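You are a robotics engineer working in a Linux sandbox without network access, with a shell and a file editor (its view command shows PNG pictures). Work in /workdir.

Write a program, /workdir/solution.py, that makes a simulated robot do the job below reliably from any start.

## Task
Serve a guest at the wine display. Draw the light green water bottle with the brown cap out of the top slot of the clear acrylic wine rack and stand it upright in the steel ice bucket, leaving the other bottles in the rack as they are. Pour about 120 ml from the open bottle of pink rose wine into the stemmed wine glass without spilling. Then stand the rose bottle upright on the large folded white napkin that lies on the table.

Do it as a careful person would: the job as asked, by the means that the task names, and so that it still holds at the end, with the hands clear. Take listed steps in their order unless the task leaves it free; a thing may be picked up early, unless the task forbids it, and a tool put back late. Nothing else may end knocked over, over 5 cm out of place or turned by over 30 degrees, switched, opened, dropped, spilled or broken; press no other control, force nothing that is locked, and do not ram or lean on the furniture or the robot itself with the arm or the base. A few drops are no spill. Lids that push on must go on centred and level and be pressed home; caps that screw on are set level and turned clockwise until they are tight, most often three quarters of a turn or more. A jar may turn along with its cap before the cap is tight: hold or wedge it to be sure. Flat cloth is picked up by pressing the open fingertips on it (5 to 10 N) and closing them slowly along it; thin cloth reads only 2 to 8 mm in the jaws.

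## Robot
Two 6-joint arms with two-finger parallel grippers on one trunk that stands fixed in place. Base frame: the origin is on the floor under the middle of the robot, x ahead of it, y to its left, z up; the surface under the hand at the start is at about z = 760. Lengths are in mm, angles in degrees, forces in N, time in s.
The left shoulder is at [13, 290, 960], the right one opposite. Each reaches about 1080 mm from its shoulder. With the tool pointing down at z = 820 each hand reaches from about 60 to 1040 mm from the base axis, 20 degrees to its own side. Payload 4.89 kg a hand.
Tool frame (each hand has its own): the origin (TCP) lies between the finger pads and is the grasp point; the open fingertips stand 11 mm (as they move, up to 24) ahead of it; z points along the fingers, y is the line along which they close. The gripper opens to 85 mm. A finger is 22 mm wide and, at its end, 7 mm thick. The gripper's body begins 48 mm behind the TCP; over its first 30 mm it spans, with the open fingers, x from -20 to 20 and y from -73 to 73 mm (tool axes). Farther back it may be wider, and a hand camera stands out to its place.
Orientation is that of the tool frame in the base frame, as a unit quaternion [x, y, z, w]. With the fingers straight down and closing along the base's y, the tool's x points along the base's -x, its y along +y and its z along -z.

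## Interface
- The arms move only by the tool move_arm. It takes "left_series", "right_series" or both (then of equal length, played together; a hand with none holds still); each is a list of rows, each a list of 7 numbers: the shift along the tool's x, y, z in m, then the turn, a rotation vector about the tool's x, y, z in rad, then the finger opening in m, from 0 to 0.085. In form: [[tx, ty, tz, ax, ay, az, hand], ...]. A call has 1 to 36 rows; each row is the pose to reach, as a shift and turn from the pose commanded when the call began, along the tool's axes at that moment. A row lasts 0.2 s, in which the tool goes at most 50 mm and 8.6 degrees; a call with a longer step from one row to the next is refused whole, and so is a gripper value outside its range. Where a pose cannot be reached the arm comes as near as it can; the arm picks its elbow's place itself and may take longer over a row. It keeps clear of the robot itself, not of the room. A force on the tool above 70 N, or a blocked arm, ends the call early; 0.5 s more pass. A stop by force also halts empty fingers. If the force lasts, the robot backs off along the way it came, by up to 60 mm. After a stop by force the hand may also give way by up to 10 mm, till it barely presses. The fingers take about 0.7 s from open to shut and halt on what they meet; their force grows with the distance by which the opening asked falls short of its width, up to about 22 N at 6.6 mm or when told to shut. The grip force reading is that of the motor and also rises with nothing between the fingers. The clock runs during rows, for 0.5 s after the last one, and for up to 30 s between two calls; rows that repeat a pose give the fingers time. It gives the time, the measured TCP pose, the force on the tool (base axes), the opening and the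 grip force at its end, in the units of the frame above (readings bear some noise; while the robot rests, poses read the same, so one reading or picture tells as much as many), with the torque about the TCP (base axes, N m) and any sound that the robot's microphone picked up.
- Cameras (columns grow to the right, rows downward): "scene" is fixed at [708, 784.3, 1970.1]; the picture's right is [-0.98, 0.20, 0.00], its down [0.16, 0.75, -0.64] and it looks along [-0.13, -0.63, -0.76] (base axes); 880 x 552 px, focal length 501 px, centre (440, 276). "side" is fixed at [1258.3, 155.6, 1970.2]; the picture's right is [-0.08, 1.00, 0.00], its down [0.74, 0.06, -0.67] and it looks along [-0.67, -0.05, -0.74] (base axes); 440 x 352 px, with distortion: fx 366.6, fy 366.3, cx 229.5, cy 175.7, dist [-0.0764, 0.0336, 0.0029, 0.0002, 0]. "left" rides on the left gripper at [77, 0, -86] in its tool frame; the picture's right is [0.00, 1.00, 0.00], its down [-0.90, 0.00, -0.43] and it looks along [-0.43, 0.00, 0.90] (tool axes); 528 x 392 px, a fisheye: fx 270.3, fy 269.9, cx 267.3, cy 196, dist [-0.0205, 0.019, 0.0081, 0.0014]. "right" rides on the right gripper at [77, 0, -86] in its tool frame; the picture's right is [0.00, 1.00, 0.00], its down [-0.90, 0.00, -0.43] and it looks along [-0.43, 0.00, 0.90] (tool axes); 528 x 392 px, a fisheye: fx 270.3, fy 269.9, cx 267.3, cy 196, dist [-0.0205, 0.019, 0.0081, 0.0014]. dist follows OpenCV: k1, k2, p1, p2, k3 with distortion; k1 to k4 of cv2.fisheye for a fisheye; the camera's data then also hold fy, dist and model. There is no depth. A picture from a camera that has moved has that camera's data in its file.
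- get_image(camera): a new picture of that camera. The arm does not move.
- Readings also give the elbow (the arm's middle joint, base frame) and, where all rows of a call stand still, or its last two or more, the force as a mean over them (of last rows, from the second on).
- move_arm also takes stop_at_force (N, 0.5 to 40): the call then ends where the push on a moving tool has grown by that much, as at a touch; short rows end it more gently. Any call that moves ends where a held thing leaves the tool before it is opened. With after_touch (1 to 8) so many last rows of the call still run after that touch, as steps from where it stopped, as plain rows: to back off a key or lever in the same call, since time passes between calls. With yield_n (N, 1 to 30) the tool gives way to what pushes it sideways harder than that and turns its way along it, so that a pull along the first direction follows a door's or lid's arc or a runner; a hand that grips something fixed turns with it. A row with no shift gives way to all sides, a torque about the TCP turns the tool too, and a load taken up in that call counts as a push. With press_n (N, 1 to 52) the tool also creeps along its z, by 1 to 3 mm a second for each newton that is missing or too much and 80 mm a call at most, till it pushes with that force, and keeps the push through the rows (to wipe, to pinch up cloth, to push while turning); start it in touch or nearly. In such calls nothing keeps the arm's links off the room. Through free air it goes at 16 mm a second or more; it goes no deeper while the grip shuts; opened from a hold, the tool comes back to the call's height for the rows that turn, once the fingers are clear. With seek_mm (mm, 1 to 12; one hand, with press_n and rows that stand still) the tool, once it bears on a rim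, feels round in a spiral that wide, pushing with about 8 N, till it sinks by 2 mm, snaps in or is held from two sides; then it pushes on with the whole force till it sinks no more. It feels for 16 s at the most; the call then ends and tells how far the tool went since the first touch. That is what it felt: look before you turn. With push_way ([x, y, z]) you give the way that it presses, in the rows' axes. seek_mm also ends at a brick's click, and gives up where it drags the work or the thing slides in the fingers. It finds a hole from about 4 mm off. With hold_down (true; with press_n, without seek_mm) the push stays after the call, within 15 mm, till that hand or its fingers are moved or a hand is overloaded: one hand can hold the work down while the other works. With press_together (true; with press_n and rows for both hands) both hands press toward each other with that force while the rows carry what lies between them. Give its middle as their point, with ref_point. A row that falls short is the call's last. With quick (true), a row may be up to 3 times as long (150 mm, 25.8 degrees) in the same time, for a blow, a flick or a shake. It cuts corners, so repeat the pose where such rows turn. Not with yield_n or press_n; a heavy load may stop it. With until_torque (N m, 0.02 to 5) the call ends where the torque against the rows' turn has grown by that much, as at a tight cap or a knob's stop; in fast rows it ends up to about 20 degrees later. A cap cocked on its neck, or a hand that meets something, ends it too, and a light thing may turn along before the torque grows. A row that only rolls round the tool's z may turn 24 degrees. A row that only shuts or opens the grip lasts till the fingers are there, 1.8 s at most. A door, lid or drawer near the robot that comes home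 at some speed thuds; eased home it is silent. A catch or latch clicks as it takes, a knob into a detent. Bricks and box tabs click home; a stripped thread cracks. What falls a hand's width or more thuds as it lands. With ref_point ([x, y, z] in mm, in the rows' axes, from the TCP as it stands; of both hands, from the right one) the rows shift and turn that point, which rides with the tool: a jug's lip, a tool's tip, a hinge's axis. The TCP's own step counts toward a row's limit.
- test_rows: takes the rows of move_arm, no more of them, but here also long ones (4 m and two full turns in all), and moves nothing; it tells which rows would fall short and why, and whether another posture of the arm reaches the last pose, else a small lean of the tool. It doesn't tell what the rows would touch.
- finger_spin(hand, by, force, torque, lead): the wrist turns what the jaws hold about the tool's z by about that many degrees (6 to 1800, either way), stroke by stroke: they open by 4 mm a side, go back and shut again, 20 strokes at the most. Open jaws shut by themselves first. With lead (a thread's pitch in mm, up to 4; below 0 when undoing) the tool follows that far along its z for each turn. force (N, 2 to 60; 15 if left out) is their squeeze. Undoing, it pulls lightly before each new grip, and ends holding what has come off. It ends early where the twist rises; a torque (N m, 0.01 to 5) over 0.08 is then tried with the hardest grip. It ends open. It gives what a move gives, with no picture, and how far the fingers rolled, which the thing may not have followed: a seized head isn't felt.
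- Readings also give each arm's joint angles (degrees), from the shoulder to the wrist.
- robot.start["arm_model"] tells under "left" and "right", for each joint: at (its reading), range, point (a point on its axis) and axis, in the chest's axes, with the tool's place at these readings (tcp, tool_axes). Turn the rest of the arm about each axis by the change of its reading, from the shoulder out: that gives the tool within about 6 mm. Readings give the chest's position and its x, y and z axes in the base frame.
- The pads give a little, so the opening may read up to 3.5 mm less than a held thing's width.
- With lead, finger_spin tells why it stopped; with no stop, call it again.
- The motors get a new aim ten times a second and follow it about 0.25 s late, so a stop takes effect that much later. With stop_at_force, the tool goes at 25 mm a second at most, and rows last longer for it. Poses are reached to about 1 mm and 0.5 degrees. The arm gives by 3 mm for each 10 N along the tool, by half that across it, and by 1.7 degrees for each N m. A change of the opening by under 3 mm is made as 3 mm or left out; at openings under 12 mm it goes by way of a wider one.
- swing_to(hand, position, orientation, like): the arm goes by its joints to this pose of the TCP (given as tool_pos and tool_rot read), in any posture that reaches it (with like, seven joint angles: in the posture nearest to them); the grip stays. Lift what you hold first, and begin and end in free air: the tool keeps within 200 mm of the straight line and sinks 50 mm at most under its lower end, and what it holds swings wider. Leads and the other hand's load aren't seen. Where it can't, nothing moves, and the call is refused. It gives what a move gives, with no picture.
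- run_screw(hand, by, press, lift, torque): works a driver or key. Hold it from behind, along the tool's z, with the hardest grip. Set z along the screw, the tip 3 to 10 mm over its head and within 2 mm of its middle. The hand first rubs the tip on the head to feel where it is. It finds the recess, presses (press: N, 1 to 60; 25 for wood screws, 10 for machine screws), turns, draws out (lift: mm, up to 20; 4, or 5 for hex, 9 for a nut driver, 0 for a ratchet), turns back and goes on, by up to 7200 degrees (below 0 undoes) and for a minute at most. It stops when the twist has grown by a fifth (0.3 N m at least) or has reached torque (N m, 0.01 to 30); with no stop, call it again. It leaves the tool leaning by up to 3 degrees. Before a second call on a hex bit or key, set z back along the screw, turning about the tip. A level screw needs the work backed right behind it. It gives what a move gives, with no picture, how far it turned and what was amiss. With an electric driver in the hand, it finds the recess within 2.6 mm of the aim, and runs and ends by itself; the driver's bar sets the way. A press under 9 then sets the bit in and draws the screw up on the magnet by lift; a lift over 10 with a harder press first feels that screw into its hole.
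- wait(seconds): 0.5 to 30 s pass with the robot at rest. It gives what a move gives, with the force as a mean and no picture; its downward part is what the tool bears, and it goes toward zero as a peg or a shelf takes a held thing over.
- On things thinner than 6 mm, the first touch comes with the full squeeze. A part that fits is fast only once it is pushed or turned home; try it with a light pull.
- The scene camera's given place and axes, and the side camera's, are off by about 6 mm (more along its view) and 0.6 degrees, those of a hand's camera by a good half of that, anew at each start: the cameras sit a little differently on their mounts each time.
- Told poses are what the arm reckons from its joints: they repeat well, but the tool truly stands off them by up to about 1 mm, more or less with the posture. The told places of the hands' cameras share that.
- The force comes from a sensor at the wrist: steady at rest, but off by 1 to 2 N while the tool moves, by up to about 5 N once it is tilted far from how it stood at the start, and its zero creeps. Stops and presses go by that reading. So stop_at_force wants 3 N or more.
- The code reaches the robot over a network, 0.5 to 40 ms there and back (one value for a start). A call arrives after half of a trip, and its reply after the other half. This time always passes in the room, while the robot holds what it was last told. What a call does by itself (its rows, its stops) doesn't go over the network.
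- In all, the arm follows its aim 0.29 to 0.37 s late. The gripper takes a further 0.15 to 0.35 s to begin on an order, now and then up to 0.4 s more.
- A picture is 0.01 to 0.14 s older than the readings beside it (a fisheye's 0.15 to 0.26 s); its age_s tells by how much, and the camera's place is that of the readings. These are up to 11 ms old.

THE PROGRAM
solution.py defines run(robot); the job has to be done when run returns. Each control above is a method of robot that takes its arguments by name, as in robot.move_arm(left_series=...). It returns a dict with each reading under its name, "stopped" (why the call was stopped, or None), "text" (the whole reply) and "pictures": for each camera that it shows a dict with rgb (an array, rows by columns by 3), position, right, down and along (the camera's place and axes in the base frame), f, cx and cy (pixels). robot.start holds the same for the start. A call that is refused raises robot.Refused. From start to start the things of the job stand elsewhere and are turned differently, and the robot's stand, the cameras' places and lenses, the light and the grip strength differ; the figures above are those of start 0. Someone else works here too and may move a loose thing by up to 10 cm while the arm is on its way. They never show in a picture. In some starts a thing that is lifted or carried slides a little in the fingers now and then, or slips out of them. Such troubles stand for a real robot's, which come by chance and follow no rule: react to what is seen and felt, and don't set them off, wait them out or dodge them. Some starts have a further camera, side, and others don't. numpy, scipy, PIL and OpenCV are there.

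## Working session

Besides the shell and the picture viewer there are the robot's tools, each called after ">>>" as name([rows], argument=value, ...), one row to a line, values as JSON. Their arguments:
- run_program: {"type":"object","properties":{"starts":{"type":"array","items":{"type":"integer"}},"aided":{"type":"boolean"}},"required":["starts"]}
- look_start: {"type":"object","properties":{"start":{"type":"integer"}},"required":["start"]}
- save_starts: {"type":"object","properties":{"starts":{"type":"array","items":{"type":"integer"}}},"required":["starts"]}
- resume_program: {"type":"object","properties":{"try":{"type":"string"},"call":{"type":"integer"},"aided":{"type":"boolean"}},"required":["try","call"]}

Start 0 reads:
clock: 0.0
left_tool_pos: [348.0, 171.9, 1474.0]
left_tool_rot: [0.0, 1.0, 0.0, 0.001]
left_force: [0.0, 0.0, 0.0]
left_wrist_torque: [0.0, 0.0, 0.0]
left_gripper_width: 85.1
left_grip_force: 0.0
left_joint angles: [20.1, 6.7, 0.0, 25.0, 31.7, 90.0, 20.1]
left_elbow: [104.1, 395.9, 1382.0]
right_tool_pos: [359.4, -145.4, 1473.9]
right_tool_rot: [0.0, 1.0, 0.0, 0.0]
right_force: [0.0, 0.0, 0.0]
right_wrist_torque: [0.0, 0.0, 0.0]
right_gripper_width: 85.1
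right_grip_force: 0.0
right_joint angles: [23.3, 12.0, 0.0, 17.8, 29.8, 90.0, 23.2]
right_elbow: [138.9, -379.0, 1375.9]
chest position: [-0.3, 0.1, 960.1]
chest axes: [[1.0, -0.0002, 0.0], [0.0002, 1.0, 0.0], [0.0, 0.0, 1.0]]
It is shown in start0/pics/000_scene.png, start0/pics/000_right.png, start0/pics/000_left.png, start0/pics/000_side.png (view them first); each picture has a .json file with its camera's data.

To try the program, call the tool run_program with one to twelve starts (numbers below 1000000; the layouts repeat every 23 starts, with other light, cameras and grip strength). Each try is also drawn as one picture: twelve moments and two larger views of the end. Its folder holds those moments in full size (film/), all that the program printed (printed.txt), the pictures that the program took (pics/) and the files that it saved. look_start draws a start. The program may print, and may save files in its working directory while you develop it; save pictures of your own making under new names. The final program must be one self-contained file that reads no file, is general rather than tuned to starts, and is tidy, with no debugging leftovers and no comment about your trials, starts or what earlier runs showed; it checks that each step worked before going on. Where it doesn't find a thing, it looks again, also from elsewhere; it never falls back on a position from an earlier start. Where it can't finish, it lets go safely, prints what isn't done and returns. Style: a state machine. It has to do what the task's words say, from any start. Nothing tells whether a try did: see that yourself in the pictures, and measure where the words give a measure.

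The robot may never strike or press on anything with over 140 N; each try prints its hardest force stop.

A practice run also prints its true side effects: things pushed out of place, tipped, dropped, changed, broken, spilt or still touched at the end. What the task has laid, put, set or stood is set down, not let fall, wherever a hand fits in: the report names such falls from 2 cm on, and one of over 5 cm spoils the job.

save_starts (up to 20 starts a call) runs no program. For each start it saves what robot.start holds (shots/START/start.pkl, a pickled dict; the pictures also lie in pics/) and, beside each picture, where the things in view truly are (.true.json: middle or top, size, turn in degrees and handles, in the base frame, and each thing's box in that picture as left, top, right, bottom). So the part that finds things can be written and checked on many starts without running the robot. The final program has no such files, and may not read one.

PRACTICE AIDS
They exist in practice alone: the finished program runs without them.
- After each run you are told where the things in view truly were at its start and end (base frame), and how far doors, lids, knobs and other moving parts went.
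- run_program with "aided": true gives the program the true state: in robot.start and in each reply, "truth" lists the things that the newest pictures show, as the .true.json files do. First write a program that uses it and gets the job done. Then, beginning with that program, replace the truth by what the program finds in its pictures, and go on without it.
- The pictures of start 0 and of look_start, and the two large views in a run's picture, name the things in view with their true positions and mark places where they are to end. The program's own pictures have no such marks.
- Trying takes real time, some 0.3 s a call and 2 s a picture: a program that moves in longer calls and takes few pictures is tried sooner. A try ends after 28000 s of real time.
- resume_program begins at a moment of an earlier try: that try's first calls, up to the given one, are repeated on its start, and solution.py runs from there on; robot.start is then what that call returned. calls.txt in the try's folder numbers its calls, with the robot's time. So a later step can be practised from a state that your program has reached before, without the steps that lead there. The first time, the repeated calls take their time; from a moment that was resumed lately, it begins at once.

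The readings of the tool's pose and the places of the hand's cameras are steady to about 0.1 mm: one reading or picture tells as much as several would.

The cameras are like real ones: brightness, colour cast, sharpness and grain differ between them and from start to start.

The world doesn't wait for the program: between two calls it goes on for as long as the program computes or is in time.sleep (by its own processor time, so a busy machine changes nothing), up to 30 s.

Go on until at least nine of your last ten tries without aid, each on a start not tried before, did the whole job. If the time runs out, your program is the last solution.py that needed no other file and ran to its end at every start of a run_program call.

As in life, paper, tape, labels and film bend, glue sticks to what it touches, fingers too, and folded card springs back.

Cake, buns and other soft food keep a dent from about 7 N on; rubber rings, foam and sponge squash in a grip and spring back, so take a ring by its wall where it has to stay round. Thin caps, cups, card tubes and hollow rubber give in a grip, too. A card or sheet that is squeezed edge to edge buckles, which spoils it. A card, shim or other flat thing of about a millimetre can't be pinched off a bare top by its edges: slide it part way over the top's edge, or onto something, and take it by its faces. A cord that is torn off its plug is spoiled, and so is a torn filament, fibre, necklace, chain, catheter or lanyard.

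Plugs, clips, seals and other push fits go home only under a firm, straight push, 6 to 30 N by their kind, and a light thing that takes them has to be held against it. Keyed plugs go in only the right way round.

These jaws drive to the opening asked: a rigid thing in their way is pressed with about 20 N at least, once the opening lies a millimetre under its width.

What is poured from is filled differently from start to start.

```bash
cd /workdir; ls -laR . | head -60; for f in start0/pics/*.json; do echo $f; cat $f; echo; done; nproc; free -g; python3 -c "import cv2, scipy, numpy, sys; print(cv2.__version__, scipy.__version__, numpy.__version__, sys.version)"; pip list 2>/dev/null
```

```text
.:
total 16
drwxr-xr-x  4 agent agent 4096 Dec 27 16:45 .
drwxr-xr-x 22 root  root  4096 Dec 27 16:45 ..
drwxr-xr-x  2 agent agent 4096 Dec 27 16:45 pics
drwxr-xr-x  3 agent agent 4096 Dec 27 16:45 start0

./pics:
total 8
drwxr-xr-x 2 agent agent 4096 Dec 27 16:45 .
drwxr-xr-x 4 agent agent 4096 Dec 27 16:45 ..

./start0:
total 12
drwxr-xr-x 3 agent agent 4096 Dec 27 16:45 .
drwxr-xr-x 4 agent agent 4096 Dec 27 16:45 ..
drwxr-xr-x 2 agent agent 4096 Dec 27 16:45 pics

./start0/pics:
total 1448
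drwxr-xr-x 2 agent agent   4096 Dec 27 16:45 .
drwxr-xr-x 3 agent agent   4096 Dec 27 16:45 ..
-rw-r--r-- 1 agent agent    269 Jan  1  1970 000_left.json
-rw-r--r-- 1 agent agent 269495 Jan  1  1970 000_left.png
-rw-r--r-- 1 agent agent    266 Jan  1  1970 000_right.json
-rw-r--r-- 1 agent agent 301964 Jan  1  1970 000_right.png
-rw-r--r-- 1 agent agent    195 Jan  1  1970 000_scene.json
-rw-r--r-- 1 agent agent 654602 Jan  1  1970 000_scene.png
-rw-r--r-- 1 agent agent    274 Jan  1  1970 000_side.json
-rw-r--r-- 1 agent agent 229157 Jan  1  1970 000_side.png
start0/pics/000_left.json
{"position": [270.5, 171.5, 1561.0], "right": [0.0007, 1.0, 0.0001], "down": [0.9015, -0.0007, 0.4327], "along": [0.4327, -0.0003, -0.9015], "f": 270.3, "cx": 267.3, "cy": 196.0, "fy": 269.9, "dist": [-0.0205, 0.019, 0.0081, 0.0014], "model": "fisheye", "age_s": 0.177}
start0/pics/000_right.json
{"position": [282.7, -144.8, 1558.9], "right": [0.0, 1.0, 0.0001], "down": [0.9017, -0.0001, 0.4322], "along": [0.4322, 0.0002, -0.9017], "f": 270.3, "cx": 267.3, "cy": 196.0, "fy": 269.9, "dist": [-0.0205, 0.019, 0.0081, 0.0014], "model": "fisheye", "age_s": 0.187}
start0/pics/000_scene.json
{"position": [708.0, 784.3, 1970.1], "right": [-0.9789, 0.2043, 0.0], "down": [0.1561, 0.7482, -0.6449], "along": [-0.1317, -0.6313, -0.7643], "f": 501.0, "cx": 440.0, "cy": 276.0, "age_s": 0.09}
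start0/pics/000_side.json
{"position": [1258.3, 155.6, 1970.2], "right": [-0.0822, 0.9966, 0.0], "down": [0.7414, 0.0612, -0.6683], "along": [-0.666, -0.0549, -0.7439], "f": 366.6, "cx": 229.5, "cy": 175.7, "fy": 366.3, "dist": [-0.0764, 0.0336, 0.0029, 0.0002, 0], "model": "radial", "age_s": 0.048}
2
               total        used        free      shared  buff/cache   available
Mem:               3           0           3           0           0           3
Swap:              0           0           0
4.12.0 1.16.1 2.3.5 3.13.15 (main, Aug  5 2026, 12:25:43) [GCC 15.3.0]
```

View /workdir/start0/pics/000_scene.png

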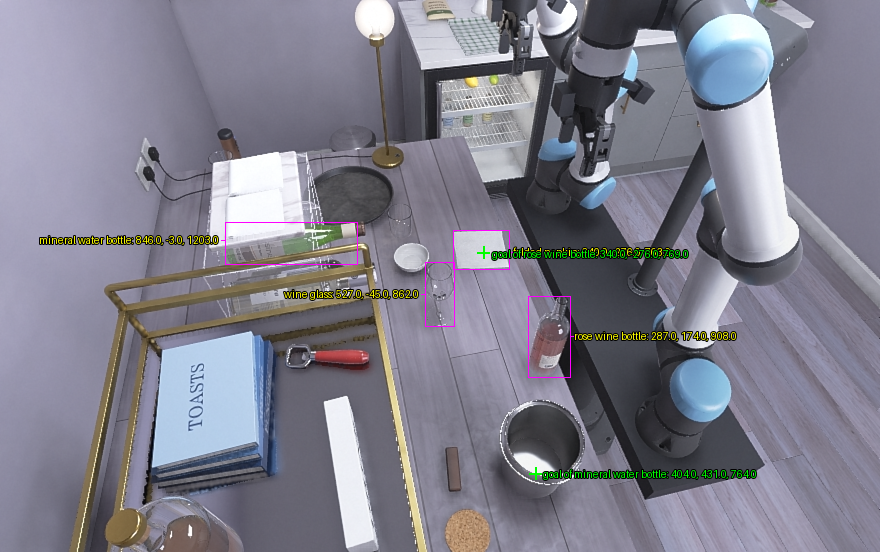

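View /workdir/start0/pics/000_right.png

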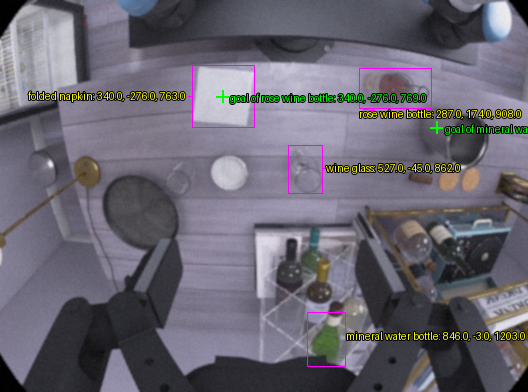

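View /workdir/start0/pics/000_left.png

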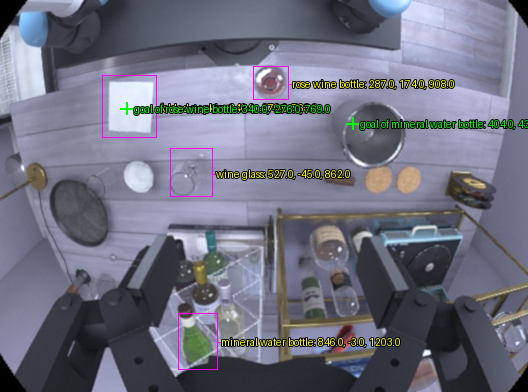

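View /workdir/start0/pics/000_side.png

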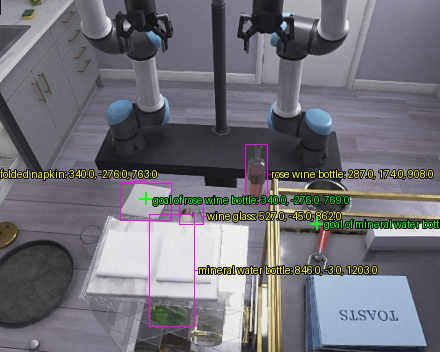

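>>> save_starts(starts=[0,1,2,3,4,5,6,7,8,9,10,11,12,13,14,15,16,17,18,19])

```text
shots/0: start.pkl, pics/000_scene.true.json, pics/000_right.true.json, pics/000_left.true.json, pics/000_side.true.json
shots/1: start.pkl, pics/000_scene.true.json, pics/000_right.true.json, pics/000_left.true.json, pics/000_side.true.json
shots/2: start.pkl, pics/000_scene.true.json, pics/000_right.true.json, pics/000_left.true.json, pics/000_side.true.json
shots/3: start.pkl, pics/000_scene.true.json, pics/000_right.true.json, pics/000_left.true.json, pics/000_side.true.json
shots/4: start.pkl, pics/000_scene.true.json, pics/000_right.true.json, pics/000_left.true.json, pics/000_side.true.json
shots/5: start.pkl, pics/000_scene.true.json, pics/000_right.true.json, pics/000_left.true.json, pics/000_side.true.json
shots/6: start.pkl, pics/000_scene.true.json, pics/000_right.true.json, pics/000_left.true.json, pics/000_side.true.json
shots/7: start.pkl, pics/000_scene.true.json, pics/000_right.true.json, pics/000_left.true.json, pics/000_side.true.json
shots/8: start.pkl, pics/000_scene.true.json, pics/000_right.true.json, pics/000_left.true.json, pics/000_side.true.json
shots/9: start.pkl, pics/000_scene.true.json, pics/000_right.true.json, pics/000_left.true.json, pics/000_side.true.json
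shots/10: start.pkl, pics/000_scene.true.json, pics/000_right.true.json, pics/000_left.true.json, pics/000_side.true.json
shots/11: start.pkl, pics/000_scene.true.json, pics/000_right.true.json, pics/000_left.true.json, pics/000_side.true.json
shots/12: start.pkl, pics/000_scene.true.json, pics/000_right.true.json, pics/000_left.true.json, pics/000_side.true.json
shots/13: start.pkl, pics/000_scene.true.json, pics/000_right.true.json, pics/000_left.true.json, pics/000_side.true.json
shots/14: start.pkl, pics/000_scene.true.json, pics/000_right.true.json, pics/000_left.true.json, pics/000_side.true.json
shots/15: start.pkl, pics/000_scene.true.json, pics/000_right.true.json, pics/000_left.true.json, pics/000_side.true.json
shots/16: start.pkl, pics/000_scene.true.json, pics/000_right.true.json, pics/000_left.true.json, pics/000_side.true.json
shots/17: start.pkl, pics/000_scene.true.json, pics/000_right.true.json, pics/000_left.true.json, pics/000_side.true.json
shots/18: start.pkl, pics/000_scene.true.json, pics/000_right.true.json, pics/000_left.true.json, pics/000_side.true.json
shots/19: start.pkl, pics/000_scene.true.json, pics/000_right.true.json, pics/000_left.true.json, pics/000_side.true.json
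```

```bash
cd /workdir; ls -R shots/0 shots/1; cat shots/0/pics/*.true.json; python3 -c "
import pickle
s=pickle.load(open('shots/0/start.pkl','rb'))
for k,v in s.items():
    if k=='pictures':
        for c,p in v.items(): print(c,{a:(b if a!='rgb' else b.shape) for a,b in p.items()})
    else: print(k,repr(v))
"
```

```text
shots/0:
pics
start.pkl

shots/0/pics:
000_left.json
000_left.png
000_left.true.json
000_right.json
000_right.png
000_right.true.json
000_scene.json
000_scene.png
000_scene.true.json
000_side.json
000_side.png
000_side.true.json

shots/1:
pics
start.pkl

shots/1/pics:
000_left.json
000_left.png
000_left.true.json
000_right.json
000_right.png
000_right.true.json
000_scene.json
000_scene.png
000_scene.true.json
000_side.json
000_side.png
000_side.true.json
{"time_s": 0.0, "things": [{"name": "mineral water bottle", "centre": [846.0, -3.0, 1203.0], "size": [78.0, 78.0, 280.0], "yaw": 90.0, "tilt": 91, "foot_top_z": [1148.0, 1259.0], "box": [178, 313, 217, 369]}, {"name": "wine bucket", "top": [404.0, 431.0, 764.0], "size": [103.0, 103.0], "yaw": 124.0}, {"name": "rose wine bottle", "centre": [287.0, 174.0, 908.0], "size": [76.0, 76.0, 297.0], "yaw": -5.0, "tilt": 0, "foot_top_z": [760.0, 1057.0], "box": [253, 66, 288, 99]}, {"name": "wine glass", "centre": [527.0, -45.0, 862.0], "size": [81.0, 79.0, 205.0], "yaw": 146.0, "tilt": 0, "foot_top_z": [760.0, 965.0], "handles": [[527.0, -45.0, 818.0]], "box": [170, 148, 212, 196]}, {"name": "folded napkin", "centre": [340.0, -276.0, 763.0], "size": [166.0, 166.0, 6.0], "yaw": 82.0, "tilt": 0, "foot_top_z": [760.0, 767.0], "box": [102, 75, 156, 137]}]}{"time_s": 0.0, "things": [{"name": "mineral water bottle", "centre": [846.0, -3.0, 1203.0], "size": [78.0, 78.0, 280.0], "yaw": 90.0, "tilt": 91, "foot_top_z":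 [1148.0, 1259.0], "box": [307, 312, 345, 366]}, {"name": "wine bucket", "top": [404.0, 431.0, 764.0], "size": [103.0, 103.0], "yaw": 124.0}, {"name": "rose wine bottle", "centre": [287.0, 174.0, 908.0], "size": [76.0, 76.0, 297.0], "yaw": -5.0, "tilt": 0, "foot_top_z": [760.0, 1057.0], "box": [359, 68, 431, 108]}, {"name": "wine glass", "centre": [527.0, -45.0, 862.0], "size": [81.0, 79.0, 205.0], "yaw": 146.0, "tilt": 0, "foot_top_z": [760.0, 965.0], "handles": [[527.0, -45.0, 818.0]], "box": [288, 145, 322, 193]}, {"name": "folded napkin", "centre": [340.0, -276.0, 763.0], "size": [166.0, 166.0, 6.0], "yaw": 82.0, "tilt": 0, "foot_top_z": [760.0, 767.0], "box": [192, 65, 254, 127]}]}{"time_s": 0.0, "things": [{"name": "mineral water bottle", "centre": [846.0, -3.0, 1203.0], "size": [78.0, 78.0, 280.0], "yaw": 90.0, "tilt": 91, "foot_top_z": [1148.0, 1259.0], "box": [225, 222, 357, 264]}, {"name": "wine bucket", "top": [404.0, 431.0, 764.0], "size": [103.0, 103.0], "yaw": 124.0}, {"name": "rose wine bottle", "centre": [287.0, 174.0, 908.0], "size": [76.0, 76.0, 297.0], "yaw": -5.0, "tilt": 0, "foot_top_z": [760.0, 1057.0], "box": [528, 296, 570, 377]}, {"name": "wine glass", "centre": [527.0, -45.0, 862.0], "size": [81.0, 79.0, 205.0], "yaw": 146.0, "tilt": 0, "foot_top_z": [760.0, 965.0], "handles": [[527.0, -45.0, 818.0]], "box": [425, 262, 454, 326]}, {"name": "folded napkin", "centre": [340.0, -276.0, 763.0], "size": [166.0, 166.0, 6.0], "yaw": 82.0, "tilt": 0, "foot_top_z": [760.0, 767.0], "box": [453, 230, 509, 269]}]}{"time_s": 0.0, "things": [{"name": "mineral water bottle", "centre": [846.0, -3.0, 1203.0], "size": [78.0, 78.0, 280.0], "yaw": 90.0, "tilt": 91, "foot_top_z": [1148.0, 1259.0], "box": [149, 214, 194, 326]}, {"name": "wine bucket", "top": [404.0, 431.0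, 764.0], "size": [103.0, 103.0], "yaw": 124.0}, {"name": "rose wine bottle", "centre": [287.0, 174.0, 908.0], "size": [76.0, 76.0, 297.0], "yaw": -5.0, "tilt": 0, "foot_top_z": [760.0, 1057.0], "box": [245, 144, 267, 204]}, {"name": "wine glass", "centre": [527.0, -45.0, 862.0], "size": [81.0, 79.0, 205.0], "yaw": 146.0, "tilt": 0, "foot_top_z": [760.0, 965.0], "handles": [[527.0, -45.0, 818.0]], "box": [179, 203, 203, 224]}, {"name": "folded napkin", "centre": [340.0, -276.0, 763.0], "size": [166.0, 166.0, 6.0], "yaw": 82.0, "tilt": 0, "foot_top_z": [760.0, 767.0], "box": [120, 183, 171, 220]}]}stopped None
text 'clock: 0.0\nleft_tool_pos: [348.0, 171.9, 1474.0]\nleft_tool_rot: [0.0, 1.0, 0.0, 0.001]\nleft_force: [0.0, 0.0, 0.0]\nleft_wrist_torque: [0.0, 0.0, 0.0]\nleft_gripper_width: 85.1\nleft_grip_force: 0.0\nleft_joint angles: [20.1, 6.7, 0.0, 25.0, 31.7, 90.0, 20.1]\nleft_elbow: [104.1, 395.9, 1382.0]\nright_tool_pos: [359.4, -145.4, 1473.9]\nright_tool_rot: [0.0, 1.0, 0.0, 0.0]\nright_force: [0.0, 0.0, 0.0]\nright_wrist_torque: [0.0, 0.0, 0.0]\nright_gripper_width: 85.1\nright_grip_force: 0.0\nright_joint angles: [23.3, 12.0, 0.0, 17.8, 29.8, 90.0, 23.2]\nright_elbow: [138.9, -379.0, 1375.9]\nchest position: [-0.3, 0.1, 960.1]\nchest axes: [[1.0, -0.0002, 0.0], [0.0002, 1.0, 0.0], [0.0, 0.0, 1.0]]'
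clock 0.0
left_tool_pos [348.0, 171.9, 1474.0]
left_tool_rot [0.0, 1.0, 0.0, 0.001]
left_force [0.0, 0.0, 0.0]
left_wrist_torque [0.0, 0.0, 0.0]
left_gripper_width 85.1
left_grip_force 0.0
left_joint angles [20.1, 6.7, 0.0, 25.0, 31.7, 90.0, 20.1]
left_elbow [104.1, 395.9, 1382.0]
right_tool_pos [359.4, -145.4, 1473.9]
right_tool_rot [0.0, 1.0, 0.0, 0.0]
right_force [0.0, 0.0, 0.0]
right_wrist_torque [0.0, 0.0, 0.0]
right_gripper_width 85.1
right_grip_force 0.0
right_joint angles [23.3, 12.0, 0.0, 17.8, 29.8, 90.0, 23.2]
right_elbow [138.9, -379.0, 1375.9]
chest position [-0.3, 0.1, 960.1]
chest axes [[1.0, -0.0002, 0.0], [0.0002, 1.0, 0.0], [0.0, 0.0, 1.0]]
scene {'position': array([ 708. ,  784.3, 1970.1]), 'right': array([-0.9789,  0.2043,  0.    ]), 'down': array([ 0.1561,  0.7482, -0.6449]), 'along': array([-0.1317, -0.6313, -0.7643]), 'f': 501.0, 'cx': 440.0, 'cy': 276.0, 'age_s': 0.09, 'rgb': (552, 880, 3)}
right {'position': array([ 282.7, -144.8, 1558.9]), 'right': array([0.e+00, 1.e+00, 1.e-04]), 'down': array([ 9.017e-01, -1.000e-04,  4.322e-01]), 'along': array([ 4.322e-01,  2.000e-04, -9.017e-01]), 'f': 270.3, 'cx': 267.3, 'cy': 196.0, 'fy': 269.9, 'dist': array([-0.0205,  0.019 ,  0.0081,  0.0014]), 'model': 'fisheye', 'age_s': 0.187, 'rgb': (392, 528, 3)}
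left {'position': array([ 270.5,  171.5, 1561. ]), 'right': array([7.e-04, 1.e+00, 1.e-04]), 'down': array([ 9.015e-01, -7.000e-04,  4.327e-01]), 'along': array([ 4.327e-01, -3.000e-04, -9.015e-01]), 'f': 270.3, 'cx': 267.3, 'cy': 196.0, 'fy': 269.9, 'dist': array([-0.0205,  0.019 ,  0.0081,  0.0014]), 'model': 'fisheye', 'age_s': 0.177, 'rgb': (392, 528, 3)}
side {'position': array([1258.3,  155.6, 1970.2]), 'right': array([-0.0822,  0.9966,  0.    ]), 'down': array([ 0.7414,  0.0612, -0.6683]), 'along': array([-0.666 , -0.0549, -0.7439]), 'f': 366.6, 'cx': 229.5, 'cy': 175.7, 'fy': 366.3, 'dist': array([-0.0764,  0.0336,  0.0029,  0.0002,  0.    ]), 'model': 'radial', 'age_s': 0.048, 'rgb': (352, 440, 3)}
arm_model {'left': {'at': [20.1, 6.69, 0.0, 24.97, 31.72, 90.02, 20.08], 'range': [[-170.0, 170.0], [-95.0, 112.0], [0.0, 0.0], [2.0, 164.0], [-66.0, 273.0], [-170.0, 170.0], [-175.0, 175.0]], 'point': [[60.0, 420.0, 0.0], [12.6, 290.4, 0.0], [12.6, 290.4, 0.0], [104.1, 396.4, 422.1], [297.2, 325.7, 755.8], [253.6, 206.4, 755.8], [347.6, 172.1, 655.9]], 'axis': [[0.0, 0.0, -1.0], [0.3437, 0.9391, 0.0], [0.0, 0.0, 0.0], [0.3437, 0.9391, 0.0], [-0.3437, -0.9391, 0.0], [0.9391, -0.3437, 0.0011], [-0.0011, 0.0001, 1.0]], 'slides': [False, False, False, False, False, False, False], 'tcp': [347.8, 172.0, 513.9], 'tool_axes': [[-1.0, 0.0004, -0.0011], [0.0004, 1.0, -0.0001], [0.0011, -0.0001, -1.0]]}, 'right': {'at': [23.26, 12.03, 0.0, 17.8, 29.84, 90.0, 23.24], 'range': [[-170.0, 170.0], [-95.0, 112.0], [0.0, 0.0], [2.0, 164.0], [-66.0, 273.0], [-170.0, 170.0], [-175.0, 175.0]], 'point': [[60.0, -420.0, 0.0], [5.5, -293.2, 0.0], [5.5, -293.2, 0.0], [138.6, -378.6, 415.7], [317.7, -301.6, 755.7], [267.6, -184.9, 755.7], [359.5, -145.4, 655.8]], 'axis': [[0.0, 0.0, 1.0], [-0.3949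, 0.9187, 0.0], [0.0, 0.0, 0.0], [-0.3949, 0.9187, 0.0], [0.3949, -0.9187, 0.0], [-0.9187, -0.3949, -0.0002], [0.0002, 0.0, -1.0]], 'slides': [False, False, False, False, False, False, False], 'tcp': [359.5, -145.4, 513.7], 'tool_axes': [[-1.0, -0.0003, -0.0002], [-0.0003, 1.0, 0.0], [0.0002, 0.0, -1.0]]}}
```

>>> save_starts(starts=[20,21,22,23,24,25,26,27,28,29,30,31,32,33,34,35,36,37,38,39])

```text
shots/20: start.pkl, pics/000_scene.true.json, pics/000_right.true.json, pics/000_left.true.json, pics/000_side.true.json
start 21: the simulator could not run this start; take another
shots/22: start.pkl, pics/000_scene.true.json, pics/000_right.true.json, pics/000_left.true.json, pics/000_side.true.json
shots/23: start.pkl, pics/000_scene.true.json, pics/000_right.true.json, pics/000_left.true.json, pics/000_side.true.json
shots/24: start.pkl, pics/000_scene.true.json, pics/000_right.true.json, pics/000_left.true.json, pics/000_side.true.json
shots/25: start.pkl, pics/000_scene.true.json, pics/000_right.true.json, pics/000_left.true.json, pics/000_side.true.json
shots/26: start.pkl, pics/000_scene.true.json, pics/000_right.true.json, pics/000_left.true.json, pics/000_side.true.json
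shots/27: start.pkl, pics/000_scene.true.json, pics/000_right.true.json, pics/000_left.true.json, pics/000_side.true.json
shots/28: start.pkl, pics/000_scene.true.json, pics/000_right.true.json, pics/000_left.true.json, pics/000_side.true.json
shots/29: start.pkl, pics/000_scene.true.json, pics/000_right.true.json, pics/000_left.true.json, pics/000_side.true.json
shots/30: start.pkl, pics/000_scene.true.json, pics/000_right.true.json, pics/000_left.true.json, pics/000_side.true.json
shots/31: start.pkl, pics/000_scene.true.json, pics/000_right.true.json, pics/000_left.true.json, pics/000_side.true.json
shots/32: start.pkl, pics/000_scene.true.json, pics/000_right.true.json, pics/000_left.true.json, pics/000_side.true.json
shots/33: start.pkl, pics/000_scene.true.json, pics/000_right.true.json, pics/000_left.true.json, pics/000_side.true.json
shots/34: start.pkl, pics/000_scene.true.json, pics/000_right.true.json, pics/000_left.true.json, pics/000_side.true.json
shots/35: start.pkl, pics/000_scene.true.json, pics/000_right.true.json, pics/000_left.true.json, pics/000_side.true.json
shots/36: start.pkl, pics/000_scene.true.json, pics/000_right.true.json, pics/000_left.true.json, pics/000_side.true.json
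shots/37: start.pkl, pics/000_scene.true.json, pics/000_right.true.json, pics/000_left.true.json, pics/000_side.true.json
shots/38: start.pkl, pics/000_scene.true.json, pics/000_right.true.json, pics/000_left.true.json, pics/000_side.true.json
shots/39: start.pkl, pics/000_scene.true.json, pics/000_right.true.json, pics/000_left.true.json, pics/000_side.true.json
```

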